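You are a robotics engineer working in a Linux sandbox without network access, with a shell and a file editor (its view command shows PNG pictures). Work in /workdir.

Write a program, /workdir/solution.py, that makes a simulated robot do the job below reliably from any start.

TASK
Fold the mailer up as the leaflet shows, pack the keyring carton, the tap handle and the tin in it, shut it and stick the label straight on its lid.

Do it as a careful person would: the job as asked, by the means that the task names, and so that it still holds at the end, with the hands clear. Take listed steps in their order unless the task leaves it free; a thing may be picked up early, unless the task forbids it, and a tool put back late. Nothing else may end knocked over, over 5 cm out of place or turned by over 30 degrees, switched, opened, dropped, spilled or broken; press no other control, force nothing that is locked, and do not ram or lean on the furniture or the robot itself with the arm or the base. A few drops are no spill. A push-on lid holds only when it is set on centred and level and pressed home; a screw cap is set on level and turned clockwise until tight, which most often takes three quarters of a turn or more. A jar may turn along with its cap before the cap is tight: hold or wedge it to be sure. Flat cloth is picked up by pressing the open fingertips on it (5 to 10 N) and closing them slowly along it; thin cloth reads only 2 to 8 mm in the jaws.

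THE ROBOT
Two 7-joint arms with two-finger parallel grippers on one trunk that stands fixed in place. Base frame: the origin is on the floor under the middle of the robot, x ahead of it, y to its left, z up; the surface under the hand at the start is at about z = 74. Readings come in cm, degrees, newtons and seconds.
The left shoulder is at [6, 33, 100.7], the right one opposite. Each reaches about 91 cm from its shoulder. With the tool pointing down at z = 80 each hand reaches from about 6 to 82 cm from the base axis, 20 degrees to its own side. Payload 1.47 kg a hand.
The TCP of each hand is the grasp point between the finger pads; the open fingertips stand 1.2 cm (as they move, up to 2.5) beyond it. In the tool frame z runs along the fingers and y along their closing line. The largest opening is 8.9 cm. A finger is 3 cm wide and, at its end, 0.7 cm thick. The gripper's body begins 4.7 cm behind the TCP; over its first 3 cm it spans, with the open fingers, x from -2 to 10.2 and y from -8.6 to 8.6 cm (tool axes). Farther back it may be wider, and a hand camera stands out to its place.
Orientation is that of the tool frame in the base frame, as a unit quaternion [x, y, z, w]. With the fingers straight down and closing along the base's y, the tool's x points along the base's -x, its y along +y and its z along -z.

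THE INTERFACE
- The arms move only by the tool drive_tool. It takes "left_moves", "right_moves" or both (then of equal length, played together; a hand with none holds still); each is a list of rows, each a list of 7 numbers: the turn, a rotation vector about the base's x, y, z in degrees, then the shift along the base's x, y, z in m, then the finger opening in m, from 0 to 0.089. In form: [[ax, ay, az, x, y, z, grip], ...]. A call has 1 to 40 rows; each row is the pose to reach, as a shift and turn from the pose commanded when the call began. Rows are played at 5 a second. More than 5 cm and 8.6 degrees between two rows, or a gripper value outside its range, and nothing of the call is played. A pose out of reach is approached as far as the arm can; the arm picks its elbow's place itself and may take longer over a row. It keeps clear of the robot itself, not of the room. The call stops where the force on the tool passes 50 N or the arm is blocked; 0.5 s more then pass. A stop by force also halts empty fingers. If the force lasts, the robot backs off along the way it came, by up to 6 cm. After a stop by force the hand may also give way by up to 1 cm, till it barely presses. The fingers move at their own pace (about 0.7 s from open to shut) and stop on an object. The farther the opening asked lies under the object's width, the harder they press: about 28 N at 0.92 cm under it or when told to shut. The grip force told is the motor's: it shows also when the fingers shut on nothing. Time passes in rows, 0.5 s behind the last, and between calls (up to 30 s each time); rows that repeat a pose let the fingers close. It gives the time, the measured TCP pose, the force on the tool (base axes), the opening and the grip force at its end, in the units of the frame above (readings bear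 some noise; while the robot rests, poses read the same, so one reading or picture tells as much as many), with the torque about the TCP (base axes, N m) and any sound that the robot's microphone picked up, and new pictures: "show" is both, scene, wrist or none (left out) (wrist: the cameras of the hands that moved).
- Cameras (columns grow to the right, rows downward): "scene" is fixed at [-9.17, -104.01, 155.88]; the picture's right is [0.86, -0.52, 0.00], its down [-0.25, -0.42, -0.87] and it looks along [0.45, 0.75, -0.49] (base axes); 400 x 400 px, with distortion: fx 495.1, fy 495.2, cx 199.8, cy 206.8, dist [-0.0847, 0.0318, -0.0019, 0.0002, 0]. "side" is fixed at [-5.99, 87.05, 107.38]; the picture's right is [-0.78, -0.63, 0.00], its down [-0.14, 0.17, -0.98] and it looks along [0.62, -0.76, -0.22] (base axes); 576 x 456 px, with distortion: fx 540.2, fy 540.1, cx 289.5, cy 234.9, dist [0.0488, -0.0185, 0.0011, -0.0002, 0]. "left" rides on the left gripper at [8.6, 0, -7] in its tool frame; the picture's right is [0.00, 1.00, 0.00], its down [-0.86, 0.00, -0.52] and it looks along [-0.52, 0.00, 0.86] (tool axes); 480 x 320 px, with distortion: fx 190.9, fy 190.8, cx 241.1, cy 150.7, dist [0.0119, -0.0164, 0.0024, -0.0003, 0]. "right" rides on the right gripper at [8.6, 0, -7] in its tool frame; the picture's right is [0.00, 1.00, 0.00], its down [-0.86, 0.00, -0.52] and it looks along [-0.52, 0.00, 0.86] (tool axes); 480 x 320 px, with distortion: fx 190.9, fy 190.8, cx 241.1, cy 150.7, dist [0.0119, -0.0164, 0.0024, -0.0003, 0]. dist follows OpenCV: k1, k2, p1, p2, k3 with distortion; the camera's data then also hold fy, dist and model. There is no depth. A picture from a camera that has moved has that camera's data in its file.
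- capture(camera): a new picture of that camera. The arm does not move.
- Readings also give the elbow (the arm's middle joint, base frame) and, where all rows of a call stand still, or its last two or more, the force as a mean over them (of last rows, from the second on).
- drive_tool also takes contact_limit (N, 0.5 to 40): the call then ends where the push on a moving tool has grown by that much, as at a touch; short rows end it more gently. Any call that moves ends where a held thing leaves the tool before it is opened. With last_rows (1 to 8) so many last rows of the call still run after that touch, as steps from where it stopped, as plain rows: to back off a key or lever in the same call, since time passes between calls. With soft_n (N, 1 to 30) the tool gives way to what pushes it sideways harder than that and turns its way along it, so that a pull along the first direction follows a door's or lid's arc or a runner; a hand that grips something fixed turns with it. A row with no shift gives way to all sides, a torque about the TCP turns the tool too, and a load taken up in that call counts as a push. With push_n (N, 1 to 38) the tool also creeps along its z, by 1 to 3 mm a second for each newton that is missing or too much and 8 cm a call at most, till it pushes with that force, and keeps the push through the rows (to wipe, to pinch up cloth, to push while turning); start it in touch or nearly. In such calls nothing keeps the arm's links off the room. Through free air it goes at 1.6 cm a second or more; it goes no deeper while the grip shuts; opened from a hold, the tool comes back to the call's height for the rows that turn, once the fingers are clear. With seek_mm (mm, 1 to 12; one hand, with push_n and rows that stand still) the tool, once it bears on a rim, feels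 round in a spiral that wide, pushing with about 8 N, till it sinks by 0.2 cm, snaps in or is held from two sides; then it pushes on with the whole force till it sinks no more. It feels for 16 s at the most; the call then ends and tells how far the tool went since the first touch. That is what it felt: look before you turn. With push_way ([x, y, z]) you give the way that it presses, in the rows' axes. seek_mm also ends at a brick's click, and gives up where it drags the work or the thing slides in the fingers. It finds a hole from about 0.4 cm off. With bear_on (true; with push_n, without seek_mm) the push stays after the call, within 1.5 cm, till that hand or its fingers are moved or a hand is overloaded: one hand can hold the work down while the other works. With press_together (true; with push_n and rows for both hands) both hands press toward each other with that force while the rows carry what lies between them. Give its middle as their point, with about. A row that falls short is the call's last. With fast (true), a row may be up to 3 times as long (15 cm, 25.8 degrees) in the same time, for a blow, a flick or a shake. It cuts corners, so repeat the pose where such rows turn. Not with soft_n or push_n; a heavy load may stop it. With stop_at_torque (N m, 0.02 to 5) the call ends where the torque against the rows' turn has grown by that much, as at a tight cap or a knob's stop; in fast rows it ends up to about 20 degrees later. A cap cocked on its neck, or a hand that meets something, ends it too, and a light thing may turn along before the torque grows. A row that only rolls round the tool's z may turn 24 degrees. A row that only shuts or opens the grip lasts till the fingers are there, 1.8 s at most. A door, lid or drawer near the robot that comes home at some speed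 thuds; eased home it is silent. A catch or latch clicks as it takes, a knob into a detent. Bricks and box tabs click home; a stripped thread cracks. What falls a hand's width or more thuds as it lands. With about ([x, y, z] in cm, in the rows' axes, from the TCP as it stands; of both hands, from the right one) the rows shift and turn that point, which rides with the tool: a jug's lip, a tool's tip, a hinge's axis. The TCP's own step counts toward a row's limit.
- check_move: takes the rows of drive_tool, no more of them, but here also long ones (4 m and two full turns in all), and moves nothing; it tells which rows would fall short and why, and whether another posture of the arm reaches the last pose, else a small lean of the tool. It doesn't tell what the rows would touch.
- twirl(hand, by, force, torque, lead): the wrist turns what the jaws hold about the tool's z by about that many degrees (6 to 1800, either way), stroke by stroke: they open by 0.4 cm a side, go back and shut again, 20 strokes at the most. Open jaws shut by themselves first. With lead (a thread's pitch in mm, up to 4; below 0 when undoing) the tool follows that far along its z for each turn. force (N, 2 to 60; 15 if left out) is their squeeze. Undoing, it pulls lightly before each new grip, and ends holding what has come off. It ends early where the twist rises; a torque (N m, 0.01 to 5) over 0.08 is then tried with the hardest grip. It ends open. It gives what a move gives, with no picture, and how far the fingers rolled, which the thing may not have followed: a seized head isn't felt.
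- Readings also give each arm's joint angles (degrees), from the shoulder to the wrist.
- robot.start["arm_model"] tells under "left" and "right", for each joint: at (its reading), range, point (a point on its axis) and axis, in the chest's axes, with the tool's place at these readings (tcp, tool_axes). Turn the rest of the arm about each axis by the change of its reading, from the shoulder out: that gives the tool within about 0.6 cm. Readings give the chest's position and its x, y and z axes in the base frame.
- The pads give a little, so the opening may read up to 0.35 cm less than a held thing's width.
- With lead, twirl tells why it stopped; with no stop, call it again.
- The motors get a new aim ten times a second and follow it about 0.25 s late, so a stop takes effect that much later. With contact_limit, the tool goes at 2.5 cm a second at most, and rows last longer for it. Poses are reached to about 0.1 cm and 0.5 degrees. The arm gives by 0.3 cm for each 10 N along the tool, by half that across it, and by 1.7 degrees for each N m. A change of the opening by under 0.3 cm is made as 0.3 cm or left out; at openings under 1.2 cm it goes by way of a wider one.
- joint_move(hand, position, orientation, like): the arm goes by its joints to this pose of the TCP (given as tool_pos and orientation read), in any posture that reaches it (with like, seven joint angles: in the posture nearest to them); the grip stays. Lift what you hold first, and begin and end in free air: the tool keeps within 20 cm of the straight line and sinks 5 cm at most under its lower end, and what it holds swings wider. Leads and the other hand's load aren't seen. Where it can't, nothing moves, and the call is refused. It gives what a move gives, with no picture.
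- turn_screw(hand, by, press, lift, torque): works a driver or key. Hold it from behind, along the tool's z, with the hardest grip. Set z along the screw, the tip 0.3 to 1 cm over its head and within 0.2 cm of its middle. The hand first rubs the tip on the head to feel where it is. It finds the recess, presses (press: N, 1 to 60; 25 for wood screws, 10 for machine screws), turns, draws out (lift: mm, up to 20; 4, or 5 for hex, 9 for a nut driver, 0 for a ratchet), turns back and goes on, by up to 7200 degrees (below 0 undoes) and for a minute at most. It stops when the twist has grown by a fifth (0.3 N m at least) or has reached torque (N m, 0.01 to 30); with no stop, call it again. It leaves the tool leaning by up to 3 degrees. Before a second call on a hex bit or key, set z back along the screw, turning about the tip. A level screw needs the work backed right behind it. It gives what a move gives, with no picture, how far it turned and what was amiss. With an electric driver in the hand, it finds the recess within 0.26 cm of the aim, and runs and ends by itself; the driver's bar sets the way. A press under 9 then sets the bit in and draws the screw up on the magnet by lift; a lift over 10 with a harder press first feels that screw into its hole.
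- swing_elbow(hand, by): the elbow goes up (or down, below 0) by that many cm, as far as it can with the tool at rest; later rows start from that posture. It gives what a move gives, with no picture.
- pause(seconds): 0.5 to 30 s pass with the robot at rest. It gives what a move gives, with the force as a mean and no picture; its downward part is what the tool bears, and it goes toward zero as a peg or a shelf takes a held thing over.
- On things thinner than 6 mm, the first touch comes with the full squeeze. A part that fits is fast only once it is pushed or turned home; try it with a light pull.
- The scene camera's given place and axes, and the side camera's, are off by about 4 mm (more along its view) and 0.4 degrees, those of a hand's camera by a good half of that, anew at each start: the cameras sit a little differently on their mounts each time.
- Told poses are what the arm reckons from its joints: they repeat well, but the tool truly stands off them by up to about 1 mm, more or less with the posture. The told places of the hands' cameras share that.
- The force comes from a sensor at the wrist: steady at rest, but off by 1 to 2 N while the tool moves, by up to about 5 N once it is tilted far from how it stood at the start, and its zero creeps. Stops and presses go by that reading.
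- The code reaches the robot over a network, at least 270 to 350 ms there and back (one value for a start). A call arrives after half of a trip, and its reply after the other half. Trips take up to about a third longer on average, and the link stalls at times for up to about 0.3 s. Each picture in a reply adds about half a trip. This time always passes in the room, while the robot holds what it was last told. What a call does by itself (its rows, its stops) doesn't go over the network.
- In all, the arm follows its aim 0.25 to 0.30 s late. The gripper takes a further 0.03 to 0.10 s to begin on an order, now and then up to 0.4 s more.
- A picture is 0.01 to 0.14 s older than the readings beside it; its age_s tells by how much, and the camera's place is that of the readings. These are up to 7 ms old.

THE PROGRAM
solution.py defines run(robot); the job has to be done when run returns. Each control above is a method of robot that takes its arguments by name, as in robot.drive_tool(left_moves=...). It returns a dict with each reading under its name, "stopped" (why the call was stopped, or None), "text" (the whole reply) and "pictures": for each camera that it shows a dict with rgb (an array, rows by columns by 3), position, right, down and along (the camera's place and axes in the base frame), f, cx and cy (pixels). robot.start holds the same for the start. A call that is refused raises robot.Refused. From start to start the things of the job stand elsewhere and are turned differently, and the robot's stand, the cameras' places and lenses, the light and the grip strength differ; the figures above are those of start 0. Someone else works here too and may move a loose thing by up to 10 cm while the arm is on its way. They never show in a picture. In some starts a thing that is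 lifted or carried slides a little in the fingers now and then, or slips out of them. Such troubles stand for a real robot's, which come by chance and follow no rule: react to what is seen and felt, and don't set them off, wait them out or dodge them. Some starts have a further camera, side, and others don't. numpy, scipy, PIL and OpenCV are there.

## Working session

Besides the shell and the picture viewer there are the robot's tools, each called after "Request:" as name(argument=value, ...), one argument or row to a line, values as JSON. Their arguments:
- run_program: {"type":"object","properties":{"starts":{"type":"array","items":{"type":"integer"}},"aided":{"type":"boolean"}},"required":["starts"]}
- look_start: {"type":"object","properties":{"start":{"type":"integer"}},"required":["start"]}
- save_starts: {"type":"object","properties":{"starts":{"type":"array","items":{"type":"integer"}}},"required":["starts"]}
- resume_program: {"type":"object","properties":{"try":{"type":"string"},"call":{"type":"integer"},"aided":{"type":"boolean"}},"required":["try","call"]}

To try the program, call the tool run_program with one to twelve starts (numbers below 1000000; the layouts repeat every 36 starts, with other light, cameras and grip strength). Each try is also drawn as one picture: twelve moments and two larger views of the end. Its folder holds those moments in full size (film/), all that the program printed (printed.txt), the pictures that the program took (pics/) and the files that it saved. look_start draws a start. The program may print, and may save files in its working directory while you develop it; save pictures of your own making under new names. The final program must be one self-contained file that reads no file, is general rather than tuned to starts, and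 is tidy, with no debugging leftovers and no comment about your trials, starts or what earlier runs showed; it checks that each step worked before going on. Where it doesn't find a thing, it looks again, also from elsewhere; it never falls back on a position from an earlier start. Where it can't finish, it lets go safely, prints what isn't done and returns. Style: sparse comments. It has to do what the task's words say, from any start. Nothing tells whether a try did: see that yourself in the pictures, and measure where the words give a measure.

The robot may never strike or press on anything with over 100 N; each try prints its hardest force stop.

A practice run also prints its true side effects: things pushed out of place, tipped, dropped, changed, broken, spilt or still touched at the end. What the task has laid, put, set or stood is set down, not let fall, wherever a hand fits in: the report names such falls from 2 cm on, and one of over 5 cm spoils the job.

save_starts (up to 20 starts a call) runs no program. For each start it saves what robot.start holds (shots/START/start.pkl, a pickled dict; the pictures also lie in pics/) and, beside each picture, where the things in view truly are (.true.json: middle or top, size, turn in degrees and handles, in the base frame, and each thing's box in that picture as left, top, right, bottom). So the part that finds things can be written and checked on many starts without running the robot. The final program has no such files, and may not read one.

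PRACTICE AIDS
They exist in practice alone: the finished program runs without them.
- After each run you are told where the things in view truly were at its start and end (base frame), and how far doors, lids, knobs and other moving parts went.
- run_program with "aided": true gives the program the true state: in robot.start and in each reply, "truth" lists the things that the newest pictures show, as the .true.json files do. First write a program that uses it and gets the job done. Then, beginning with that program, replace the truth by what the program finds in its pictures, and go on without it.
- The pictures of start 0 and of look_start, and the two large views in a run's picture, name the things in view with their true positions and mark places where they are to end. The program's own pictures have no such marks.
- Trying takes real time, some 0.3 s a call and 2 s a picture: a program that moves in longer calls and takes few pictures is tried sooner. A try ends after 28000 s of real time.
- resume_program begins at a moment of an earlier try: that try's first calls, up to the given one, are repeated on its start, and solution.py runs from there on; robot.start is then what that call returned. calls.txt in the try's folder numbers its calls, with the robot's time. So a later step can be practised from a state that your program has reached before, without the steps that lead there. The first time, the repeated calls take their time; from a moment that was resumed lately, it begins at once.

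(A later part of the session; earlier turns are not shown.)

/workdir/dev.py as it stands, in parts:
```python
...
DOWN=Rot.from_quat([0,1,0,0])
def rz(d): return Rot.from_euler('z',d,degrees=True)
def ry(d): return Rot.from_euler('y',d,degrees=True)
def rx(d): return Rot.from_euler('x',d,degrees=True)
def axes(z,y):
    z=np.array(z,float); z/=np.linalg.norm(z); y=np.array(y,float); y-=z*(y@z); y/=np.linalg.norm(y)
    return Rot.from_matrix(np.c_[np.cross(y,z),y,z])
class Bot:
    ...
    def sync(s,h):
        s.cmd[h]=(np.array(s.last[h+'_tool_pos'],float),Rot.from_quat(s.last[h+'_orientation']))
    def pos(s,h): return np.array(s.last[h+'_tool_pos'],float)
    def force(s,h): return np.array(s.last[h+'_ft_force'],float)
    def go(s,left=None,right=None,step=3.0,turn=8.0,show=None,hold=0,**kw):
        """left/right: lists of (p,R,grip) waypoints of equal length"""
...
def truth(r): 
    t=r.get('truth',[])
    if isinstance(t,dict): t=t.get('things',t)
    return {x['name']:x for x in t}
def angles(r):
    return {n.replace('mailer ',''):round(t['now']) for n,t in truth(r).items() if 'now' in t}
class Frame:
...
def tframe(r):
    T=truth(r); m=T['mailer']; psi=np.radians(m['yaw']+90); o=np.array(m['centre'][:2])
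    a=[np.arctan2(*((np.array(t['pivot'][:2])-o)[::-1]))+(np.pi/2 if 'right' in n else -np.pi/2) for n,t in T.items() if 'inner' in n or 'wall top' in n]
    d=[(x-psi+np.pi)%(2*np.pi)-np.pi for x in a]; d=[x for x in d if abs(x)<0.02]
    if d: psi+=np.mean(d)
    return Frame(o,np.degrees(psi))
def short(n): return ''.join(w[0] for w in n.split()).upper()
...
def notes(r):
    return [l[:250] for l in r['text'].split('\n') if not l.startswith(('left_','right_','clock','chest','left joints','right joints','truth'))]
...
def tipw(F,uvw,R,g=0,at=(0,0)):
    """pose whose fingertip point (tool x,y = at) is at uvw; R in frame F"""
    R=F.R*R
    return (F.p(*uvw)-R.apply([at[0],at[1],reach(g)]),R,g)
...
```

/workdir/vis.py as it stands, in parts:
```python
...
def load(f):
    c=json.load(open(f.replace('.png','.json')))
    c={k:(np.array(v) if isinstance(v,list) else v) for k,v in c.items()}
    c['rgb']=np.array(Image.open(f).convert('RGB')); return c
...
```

View /tmp/m.png

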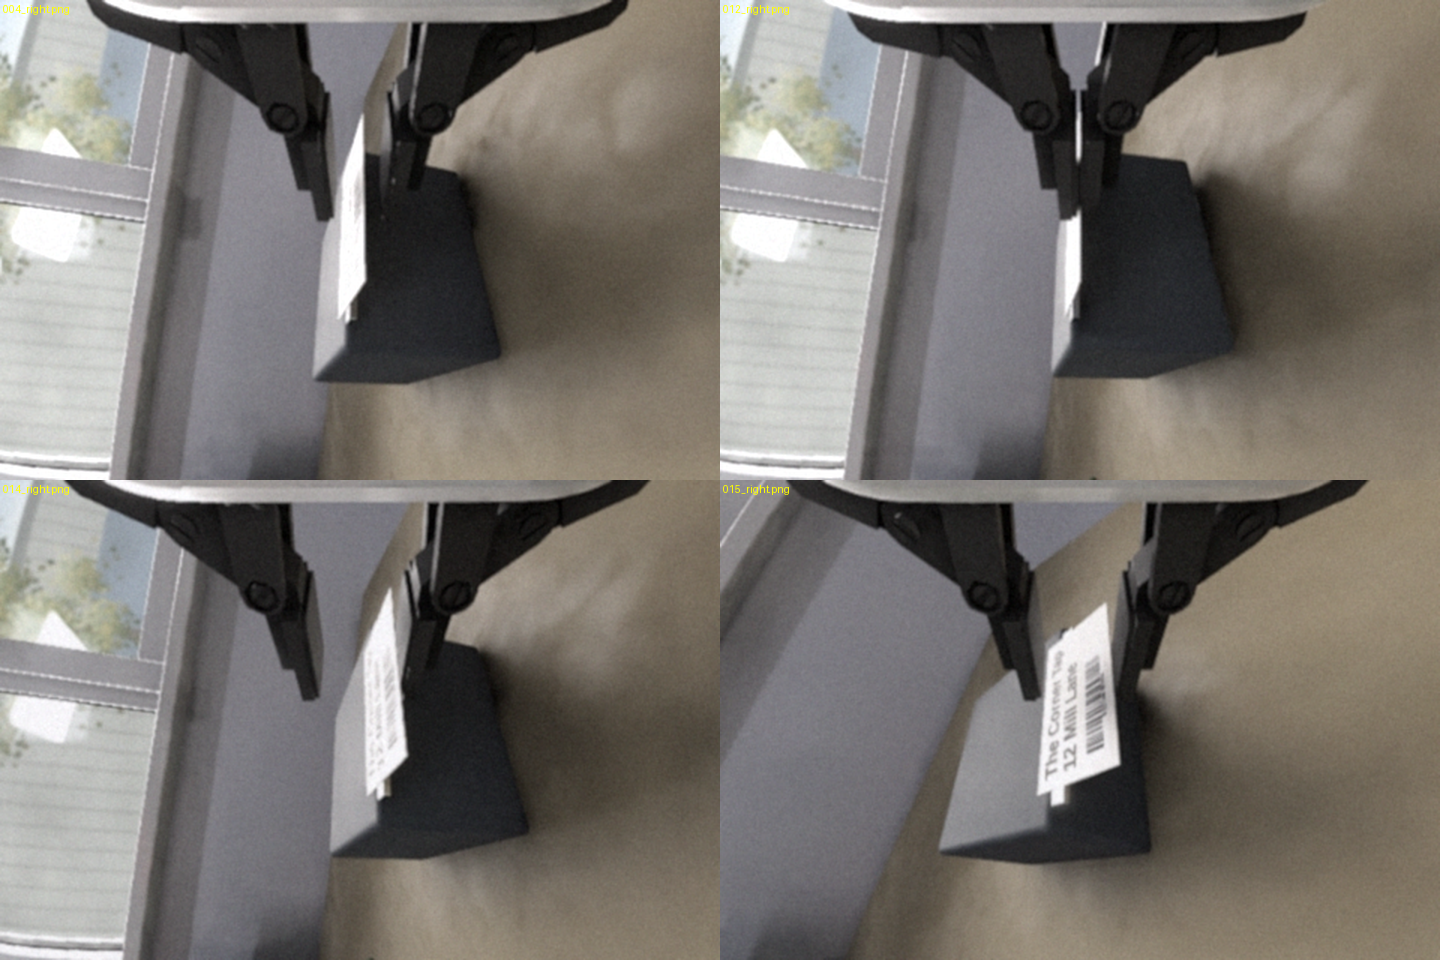

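View /workdir/runs/013_start0/film.png

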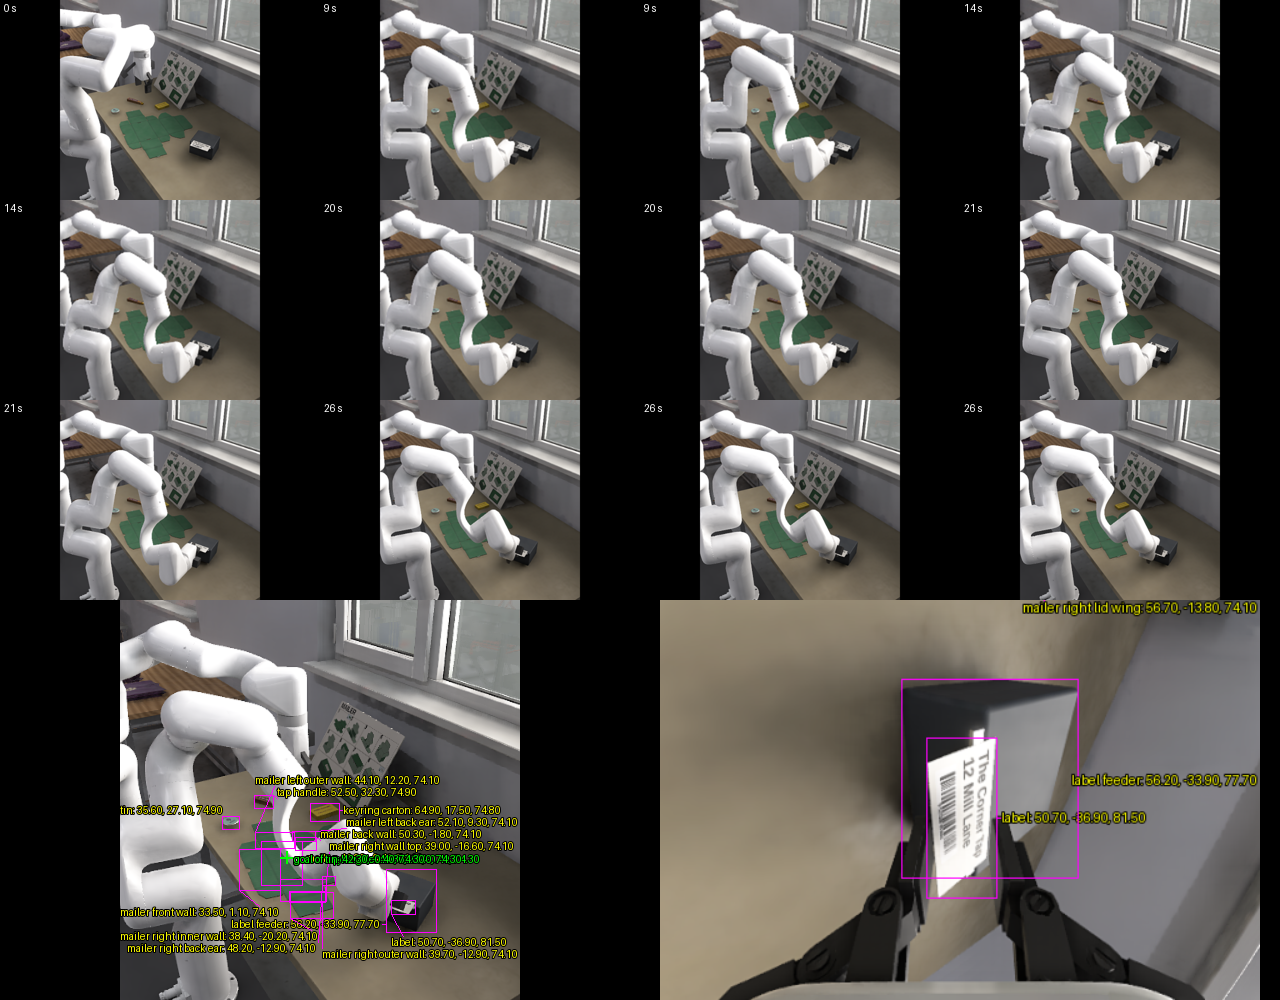

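```bash
cd /workdir; cat vis.py; python3 - <<'E'
from PIL import Image
fs=['004','012','014','015']
M=Image.new('RGB',(1600,1000))
for k,f in enumerate(fs):
    im=Image.open(f'runs/013_start0/pics/{f}_right.png').convert('RGB').rotate(180).crop((200,50,300,250)).resize((400,1000),Image.LANCZOS)
    import numpy as np
    a=np.array(im).astype(float)/255; a=a**0.6
    M.paste(Image.fromarray((a*255).astype('uint8')),(k*400,0))
M.save('/tmp/m.png')
E
python3 - <<'E'
import json
d=json.load(open('/workdir/shots/0/pics/000_scene.true.json'))
t=d if isinstance(d,list) else d.get('things',d)
for x in t:
    if 'label' in x['name']: print(x)
E
```

```text
import numpy as np, cv2, json
from PIL import Image
def load(f):
    c=json.load(open(f.replace('.png','.json')))
    c={k:(np.array(v) if isinstance(v,list) else v) for k,v in c.items()}
    c['rgb']=np.array(Image.open(f).convert('RGB')); return c
def project(c,P):
    d=np.asarray(P,float)-c['position']; z=d@c['along']
    z=np.where(z>1e-3,z,np.nan)
    x=(d@c['right'])/z; y=(d@c['down'])/z
    k1,k2,p1,p2,k3=c.get('dist',np.zeros(5)); r2=x*x+y*y
    s=1+k1*r2+k2*r2**2+k3*r2**3
    xd=x*s+2*p1*x*y+p2*(r2+2*x*x); yd=y*s+p1*(r2+2*y*y)+2*p2*x*y
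    xd=np.where(r2<3.2,xd,np.nan)
    return np.stack([c['f']*xd+c['cx'],c.get('fy',c['f'])*yd+c['cy']],-1)
def rect(c,o,psi,ur,vr,res,z):
    u=np.arange(ur[1],ur[0],-res); v=np.arange(vr[1],vr[0],-res)
    U,V=np.meshgrid(u,v,indexing='ij'); cs,sn=np.cos(np.radians(psi)),np.sin(np.radians(psi))
    P=np.stack([o[0]+U*cs-V*sn,o[1]+U*sn+V*cs,np.full_like(U,z)],-1)
    q=np.nan_to_num(project(c,P),nan=-10).astype(np.float32)
    return cv2.remap(c['rgb'],q[...,0],q[...,1],cv2.INTER_CUBIC)
{'name': 'label', 'centre': [54.5, -34.6, 81.6], 'size': [8.9, 4.4, 0.0], 'yaw': -61.0, 'tilt': 0, 'foot_top_z': [81.5, 81.6], 'box': [260, 281, 301, 303]}
```

View /tmp/m.png

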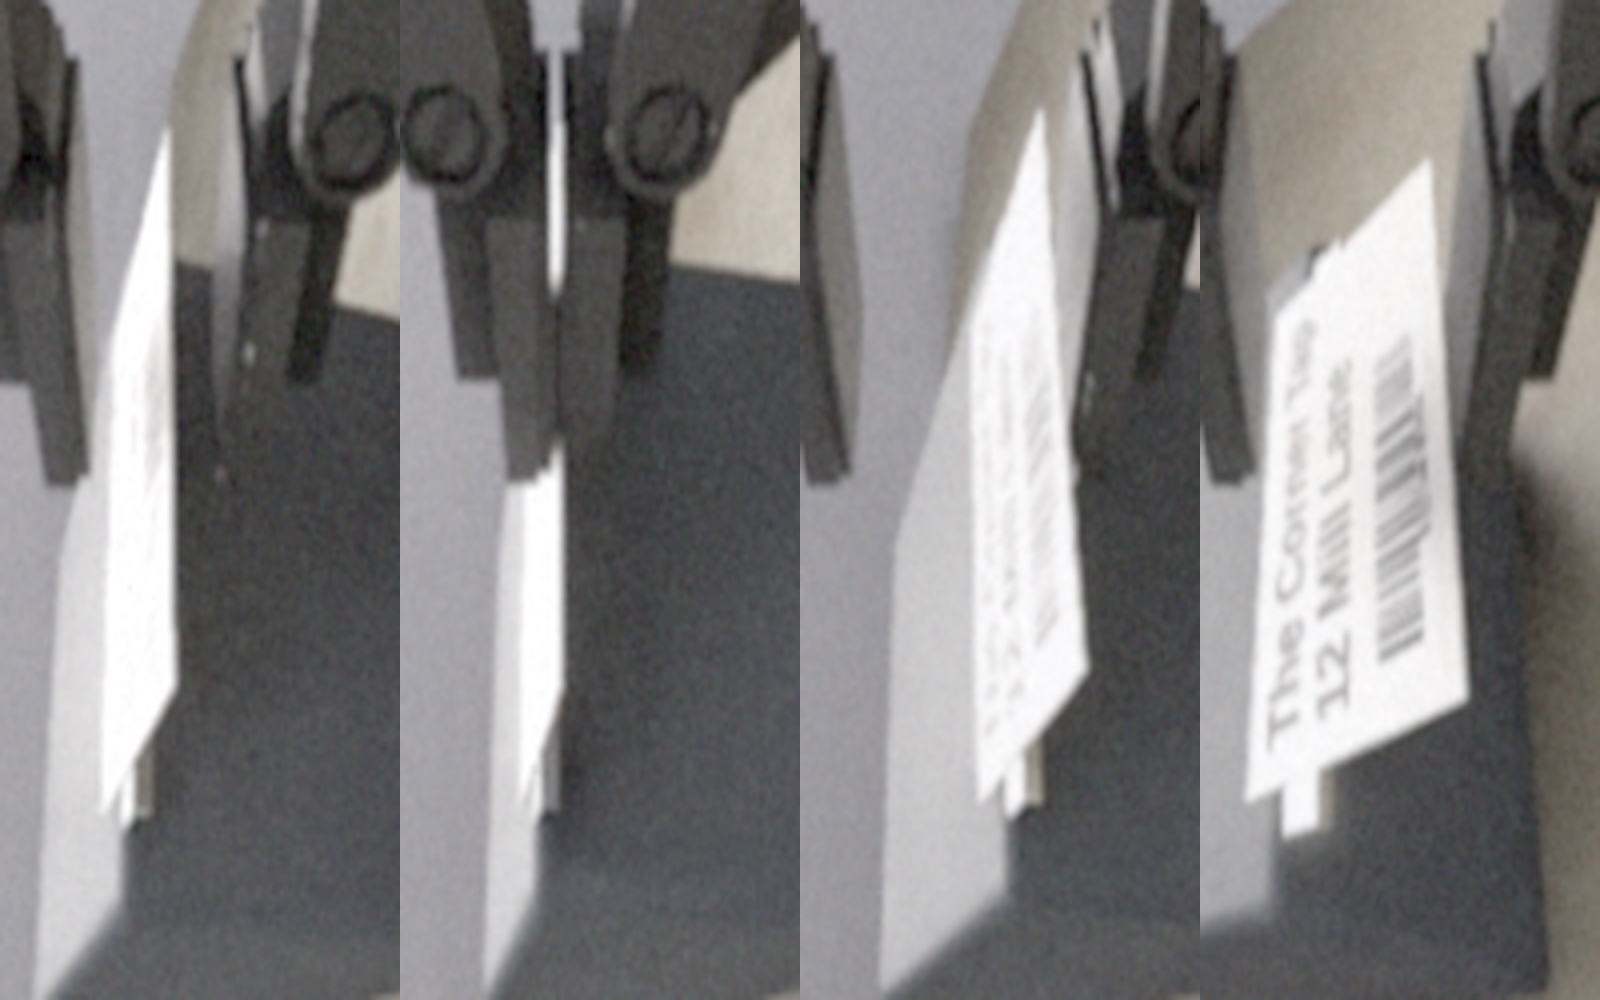

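```bash
cd /workdir; for s in 25 22 1; do echo == $s; cut -c1-260 runs/013_start$s/printed.txt | head -12; done; cut -c1-330 runs/013_start25/calls.txt | head -12; echo; cut -c1-220 runs/009_start25/printed.txt | head -30; cat runs/009_start25/solution.py | head -40
```

```text
== 25
[10] held L[-7.1, 3.5, 25.1] R[0.0, 0.2, -0.1] |  | ([54.4, -7.0, 74.1], -83.0, 0)
table 2.47
STOPPED stopped in row 7 (left hand): the force on the tool passed its limit at 50 N (the readings are from after the stop); the commanded pose is now the measured one
[16] lifted L[-0.6, 0.5, 2.1] R[0.0, 0.3, 0.1] |  | ([54.6, -7.1, 74.1], -83.0, 0)
[-13.12  -2.94   2.39]
[17] let go L[-0.2, 1.0, 2.3] R[1.6, 0.1, 2.2] |  | ([54.6, -7.1, 74.1], -83.0, 0)
[19] under L[-0.9, 0.3, 2.5] R[0.3, -1.4, -0.3] |  | ([54.6, -7.1, 74.1], -83.0, 0)
[22] to 35 L[-0.8, 0.6, 2.3] R[0.4, -1.2, -0.6] |  | ([54.6, -7.1, 74.1], -83.0, 0)
[24] to 65 L[-0.4, 0.3, 2.4] R[0.2, -1.1, -0.5] |  | ([54.6, -7.1, 74.1], -83.0, 0)
[26] to 95 L[-0.6, 0.8, 2.5] R[0.2, -1.1, -0.5] |  | ([54.6, -7.1, 74.1], -83.0, 0)
[28] to 125 L[-0.4, 0.7, 2.6] R[0.5, -1.5, -0.1] |  | ([54.6, -7.1, 74.1], -83.0, 0)
[30] to 140 L[-0.4, 0.7, 2.8] R[0.1, -1.1, -0.7] |  | ([54.6, -7.1, 74.1], -83.0, 0)
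== 22
[8] held L[-5.0, 3.9, 19.5] R[0.1, 0.0, 0.0] |  | ([50.2, -9.5, 74.1], -102.0, 0)
table 2.47
[16] lifted L[-4.8, 3.3, 19.6] R[-0.1, -0.5, -0.8] |  | ([50.2, -9.5, 74.1], -101.0, 0)
[  2.59 -22.94   8.39]
[18] let go L[-4.4, 3.5, 19.4] R[-0.1, 0.2, -0.3] |  | ([50.2, -9.5, 74.1], -101.0, 0)
STOPPED stopped in row 7 (right hand): the force on the tool passed its limit at 50 N (the readings are from after the stop); the commanded pose is now the measured one
[20] under L[-0.4, 1.3, 2.7] R[0.6, -1.2, 2.3] | RIW=-1 ROW=1 RWT=-1 | ([50.3, -9.4, 74.1], -101.0, 0)
[24] to (60, 10.0) L[-0.4, 0.9, 3.4] R[0.2, -0.4, 0.0] | RIW=-1 ROW=1 RWT=-1 | ([50.3, -9.4, 74.1], -102.0, 0)
[26] to (90, 40) L[0.5, 4.9, 3.6] R[-0.9, -6.3, 0.9] | ROW=1 RWT=-1 | ([50.4, -9.3, 74.1], -102.0, 0)
[28] to (90, 90) L[0.8, 6.3, 4.1] R[-0.8, -5.7, -1.2] | ROW=1 | ([50.5, -9.2, 74.1], -101.0, 0)
  off right 1.29 1.3 [44.5, 12.0, -32.0, 135.7, 71.3, 40.8, -124.5] ['stops so far: 1, the hardest at 50 N']
[30] to (90, 130) L[6.5, -4.1, 0.1] R[-7.2, -4.9, 24.9] |  | ([50.5, -9.3, 74.1], -101.0, 0)
== 1
  off left 4.29 1.6 [48.1, 21.0, -2.7, 112.2, -14.2, 38.5, -123.2] ['left hand out of reach, approached as far as the arm can: row 26 (row 26: the arm would meet the other arm; short by 1.3 cm and 0.0 degrees)']
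  off right 1.28 7.0 [38.3, 47.1, -39.2, 82.5, 31.7, 61.9, 3.3] ['left hand out of reach, approached as far as the arm can: row 26 (row 26: the arm would meet the other arm; short by 1.3 cm and 0.0 degrees)']
[11] held L[-3.7, 2.8, 15.1] R[0.0, 0.0, 0.0] |  | ([46.6, -10.6, 74.1], -89.0, 0)
table 2.49
[19] lifted L[-3.3, 2.5, 14.5] R[0.0, -0.2, 0.1] | L=-1 RLW=1 | ([46.6, -10.6, 74.1], -90.0, 0)
[19.21 -9.78 10.26]
[21] let go L[-3.6, 2.3, 14.6] R[0.0, -0.2, 0.0] | L=-1 RLW=1 | ([46.6, -10.6, 74.1], -90.0, 0)
1 5.7 s drive_tool
2 7.5 s drive_tool
3 10.3 s drive_tool
4 11.6 s drive_tool
5 13.9 s drive_tool
6 16.2 s drive_tool
7 17.4 s drive_tool
8 19.3 s drive_tool
9 21.6 s drive_tool
10 23.8 s drive_tool
11 26.1 s drive_tool
12 28.4 s drive_tool

[8] above L[0.2, -0.2, 0.4] R[0.3, 0.3, -0.3] |  | ([54.2, -6.9, 74.1], -83.0, 0)
[-14.52718122  -2.46767217   2.43      ]
[11] table L[-0.4, 0.1, 0.0] R[-0.3, -0.4, 0.4] |  | ([54.2, -6.9, 74.1], -83.0, 0)
  off left 0.62 1.0 [47.2, 60.7, -22.2, 61.0, 28.2, 71.6, 30.3]
[14] pressed L[-6.6, 3.7, 20.2] R[0.0, -0.2, -0.1] |  | ([54.4, -7.0, 74.1], -83.0, 0)
[16] hover L[-6.5, 3.9, 20.0] R[0.2, -0.1, -0.2] |  | ([54.4, -7.0, 74.1], -83.0, 0)
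  off right 0.6 0.5 [152.8, -24.7, -124.1, 137.7, -38.1, 33.9, -128.5]
[-13.10086274  -2.50786672   2.4       ]
[18] edge L[-3.1, 2.7, 18.4] R[-5.6, -1.7, 2.7] |  | ([54.5, -7.0, 74.1], -83.0, 0)
[-13.06  -2.53   2.57][20] lift 0 L[-1.9, 2.1, 19.0] R[-5.3, -1.9, -0.5] | FW=1 | ([54.6, -7.0, 74.2], -83.0, 0)
[-13.04  -2.54   2.81][21] lift 1 L[-1.6, 2.4, 19.2] R[-5.5, -1.8, -0.5] | FW=2 | ([54.6, -7.0, 74.2], -83.0, 0)
[-12.99  -2.56   3.14][23] lift 2 L[-0.7, 1.7, 19.1] R[-5.9, -1.4, -1.1] | BW=1 FW=3 | ([54.6, -7.0, 74.3], -83.0, 1)
[-12.93  -2.53   3.74][25] lift 3 L[-0.2, 1.8, 18.8] R[-5.7, -2.2, -0.5] | BW=3 FW=4 | ([54.7, -7.0, 74.4], -83.0, 3)
[-12.86  -2.53   4.33][27] lift 4 L[-0.4, 2.0, 18.9] R[-5.7, -2.1, -0.6] | BW=5 FW=5 LOW=1 | ([54.7, -7.0, 74.6], -83.0, 5)
  off right 0.67 0.7 [147.1, -21.9, -117.4, 136.7, -33.1, 37.2, -132.3]
[-12.23  -2.56   5.15][29] lift 5 L[-0.8, 2.3, 18.8] R[0.2, 0.3, 0.1] |  | ([54.7, -7.0, 74.1], -83.0, 0)
  off right 1.49 0.0 [147.9, -23.6, -118.1, 133.6, -33.7, 39.4, -132.8]
[-10.74  -2.52   5.79][31] lift 6 L[-1.8, 2.8, 20.2] R[0.2, -0.2, 0.0] |  | ([54.7, -7.0, 74.1], -83.0, 0)
[33] released L[-1.1, 2.8, 19.4] R[0.2, 0.4, 0.1] |  | ([54.7, -7.0, 74.1], -83.0, 0)
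[45] later L[-1.3, 2.4, 18.9] R[0.1, 0.5, 0.4] |  | ([54.7, -7.1, 74.1], -83.0, 0)
import sys; sys.path.insert(0,'/workdir')
from dev import *
def run(robot):
    b=Bot(robot); F=tframe(robot.start)
    def tip(u,v,w,R,g=0,L=2.45,x=0):
        R=F.R*R
        return (F.p(u,v,w)-R.apply([x,0,L]),R,g)
    RL=ry(12)*rz(180)*DOWN; RR=DOWN
    b.go(left=[(None,rz(90)*DOWN,None),tip(3,0,12,RL,8.9,1.2)],right=[tip(-15,-20,25,RR),tip(-15,-10,12,RR)],hold=2)
    b.go(left=tip(3,0,1.0,RL,8.9,1.2),right=tip(-13,-2.5,0.6,RR,x=-1.5)); rep(b,'above')
    b.go(right=tip(-13,-2.5,-1,RR,x=-1.5),step=0.1,contact_limit=2); print(F.inv(b.pos('right'))); rep(b,'table')
    z0=F.inv(b.pos('right'))[2]-2.45+0.04
    b.go(left=(None,None,None),hold=12,push_n=20,push_way=[0,0,-1],bear_on=True); rep(b,'pressed')
    b.go(right=tip(-12.2,-2.5,z0,RR,x=-1.5),hold=2); rep(b,'hover')
    way=F.R.apply([1,0,0]).tolist()
    b.go(right=(None,None,None),hold=6,push_n=6,push_way=way,show='wrist'); print(F.inv(b.pos('right'))); rep(b,'edge')
    for k in range(7):
        b.sync('right'); p=b.cmd['right'][0]
        b.go(right=(p+[0,0,0.3 if k<3 else 0.6],None,None),step=0.1,push_n=6,push_way=way); print(F.inv(b.pos('right')).round(2),end=''); rep(b,f'lift {k}')
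    b.snap('side')
    b.sync('right')
    b.go(right=tip(-14,-2.5,3.5,RR,x=-1.5),hold=2); rep(b,'released')
    robot.pause(seconds=10); b.go(right=(None,None,None)); rep(b,'later')
```

```bash
cd /workdir; cat >> dev.py <<'E'
import os,time
def ticket(tag):
    k=0
    while True:
        try: os.makedirs(f'/tmp/tickets/{tag}_{k}'); return k
        except FileExistsError: k+=1
def brief(b,tag='',h=('left','right')):
    r=b.last; a=' '.join(f'{short(n)}={v}' for n,v in sorted(angles(r).items()) if v!=0); m=truth(r).get('mailer')
    print(f"{r['clock']:.0f} {tag}",*[x[0].upper()+','.join(f'{v:.0f}' for v in b.force(x)) for x in h],a,(f"@{m['centre'][0]},{m['centre'][1]},{m['yaw']+90:.0f},t{m['tilt']}" if m else ''))
E
cat > solution.py <<'E'
import sys; sys.path.insert(0,'/workdir')
from dev import *
def lab(b,tag):
    t=truth(b.last).get('label'); f=b.force('right')
    print(f"{b.last['clock']:.0f}",tag,np.round(f,1).tolist(),b.last['right_opening'],t and (t['centre'],t['yaw'],t['tilt'],t['foot_top_z']),[l for l in notes(b.last) if 'sound' in l or 'hear' in l])
def label(b,k):
    T=truth(b.last)['label']; F=Frame(T['centre'],T['yaw']+90); F.o[2]=81.55
    R=axes([np.cos(np.radians(2)),0,-np.sin(np.radians(2))],[0,0,1])
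    v=[0,3.6,0][k]
    p,Rw,g=tipw(F,(-7,v,1.5),R,2)
    b.go(right=(None,None,2),left=([45,0,100],None,None))
    b.last=b.r.joint_move(hand='right',position=(p+[0,0,4]).tolist(),orientation=Rw.as_quat().tolist()); b.sync('right')
    b.go(right=[tipw(F,(-6,v,0),R,2),tipw(F,(-1.2,v,0),R,2)],show='wrist'); lab(b,'at')
    if k==0:
        b.go(right=(None,None,0),hold=3); lab(b,'shut')
        for d in (0.15,0.3,0.5,0.8,1.5,3):
            b.go(right=tipw(F,(-1.2-d,v,0),R,0),step=0.3,hold=1); lab(b,f'pull {d}')
        b.go(right=tipw(F,(-6,v,2),R,0),step=0.5,hold=1,show='wrist'); lab(b,'away')
    if k==1:
        b.go(right=(None,None,0),hold=3); lab(b,'shut')
        for d in (0.15,0.3,0.6,1,1.5,2.5):
            b.go(right=tipw(F,(-1.2,v-d*d/8,d),R,0),step=0.3,hold=1,show='wrist' if d in(0.6,2.5) else None); lab(b,f'lift {d}')
        b.go(right=tipw(F,(-5,v-2,4),R,0),step=0.5,hold=1,show='wrist'); lab(b,'away')
    if k==2:
        for v in (0,-4.6):
            b.go(right=[tipw(F,(-4,v,0),R,2),tipw(F,(-1.2,v,0),R,2)])
            for d in (-1.1,-1.3,-1.6,1.1,1.3,1.6):
                b.go(right=tipw(F,(-1.2,v,d),R,2),step=0.5,hold=1,show='wrist' if abs(d)>1.5 else None); lab(b,f'v{v} probe {d}')
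            b.go(right=[tipw(F,(-1.2,v,0),R,2),tipw(F,(-4,v,0),R,2)])
def hold(b,h,F,uv,R,d,g=8.9):
    b.go(**{h:[tipw(F,(*uv,0.8),R,g),tipw(F,(*uv,0.27-d),R,g)]},hold=1)
def lift(b,F,edge,out,R,g,at,L,amax,N,n,dz):
    edge=np.array(edge,float); out=np.array(out,float); p=edge+out*0.5
    b.go(right=tipw(F,(*p[:2],0.6),R,g,at))
    b.go(right=tipw(F,(*p[:2],-0.5),R,g,at),step=0.12,contact_limit=2)
    p0=b.pos('right')+[0,0,dz]; way=F.R.apply(-out)
    b.go(right=(p0,None,None),hold=6,push_n=N,push_way=way.tolist()); brief(b,'edge')
    p0=b.pos('right')+way*0.015*N
    rows=[(p0+way*L*(1-np.cos(a))+[0,0,L*np.sin(a)],None,None) for a in np.radians(np.linspace(0,amax,n+1)[1:])]
    b.go(right=rows,step=5,push_n=N,push_way=way.tolist(),show='wrist'); brief(b,'lifted')
    b.go(right=(b.pos('right')-way*(1.5+L*(1-np.cos(np.radians(amax)))),None,None),hold=1); brief(b,'let go')
def lifts(b,F,k):
    RL=rz(180)*DOWN
    b.go(left=[(None,rz(90)*DOWN,None),tipw(F,(2.5,0,8),ry(12)*RL,8.9)],right=[tipw(F,(-15,-20,20),DOWN),tipw(F,(-15,-3,8),DOWN)])
    hold(b,'left',F,(1.5,0),ry(12)*RL,0.7); brief(b,'held')
    if k==0: lift(b,F,(-12,-3,0),(-1,0,0),DOWN,0,(-1.5,0),6.85,35,10,4,-0.03)
    if k==1: lift(b,F,(-12,-3,0),(-1,0,0),DOWN,0,(-1.5,0),6.85,35,10,10,-0.03)
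    if k==2: lift(b,F,(-12,-3,0),(-1,0,0),ry(-10)*rz(-90)*DOWN,6,(0,-3),6.85,35,10,4,-0.1)
    F=tframe(b.last); RL=rx(-15)*rz(180)*DOWN
    b.go(left=[(b.pos('left')+[0,0,3],None,None),tipw(F,(0,-5,6),RL,6)],right=[(b.pos('right')+[0,0,8],None,None),tipw(F,(0,-28,10),rz(-90)*DOWN)])
    hold(b,'left',F,(0,-5),RL,0.7,6); brief(b,'held')
    if k==0: lift(b,F,(2.6,-23.4,0),(0,-1,0),rz(-90)*DOWN,0,(1.5,0),14,25,8,4,-0.03)
    if k==1: lift(b,F,(2.6,-23.4,0),(0,-1,0),rz(-90)*DOWN,0,(1.5,0),14,25,8,10,-0.03)
    if k==2: lift(b,F,(2.6,-23.4,0),(0,-1,0),rx(10)*DOWN,6,(0,-3),14,25,8,4,-0.1)
def run(robot):
    b=Bot(robot); F=tframe(robot.start); t0=time.time()
    if F.o[0]<45: k=ticket('l1'); print('label',k); label(b,k)
    else: k=ticket('f1'); print('lift',k); lifts(b,F,k)
    print('real',round(t0%10000),round(time.time()%10000))
E
python3 -c "
import sys; sys.path.insert(0,'/workdir')
from dev import *
for R in (ry(-10)*rz(-90)*DOWN, rx(10)*DOWN, rz(-90)*DOWN): print(R.as_matrix().T.round(2).tolist())
"
```

```text
[[-0.0, 1.0, -0.0], [0.98, 0.0, 0.17], [0.17, 0.0, -0.98]]
[[-1.0, 0.0, 0.0], [0.0, 0.98, 0.17], [0.0, 0.17, -0.98]]
[[-0.0, 1.0, 0.0], [1.0, 0.0, 0.0], [0.0, 0.0, -1.0]]
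```

```bash
cd /workdir; sed -i "s/hold(b,'left',F,(1.5,0)/hold(b,'left',F,(2.5 if k==2 else 1.5,0)/" solution.py
```

```text
(no output)
```

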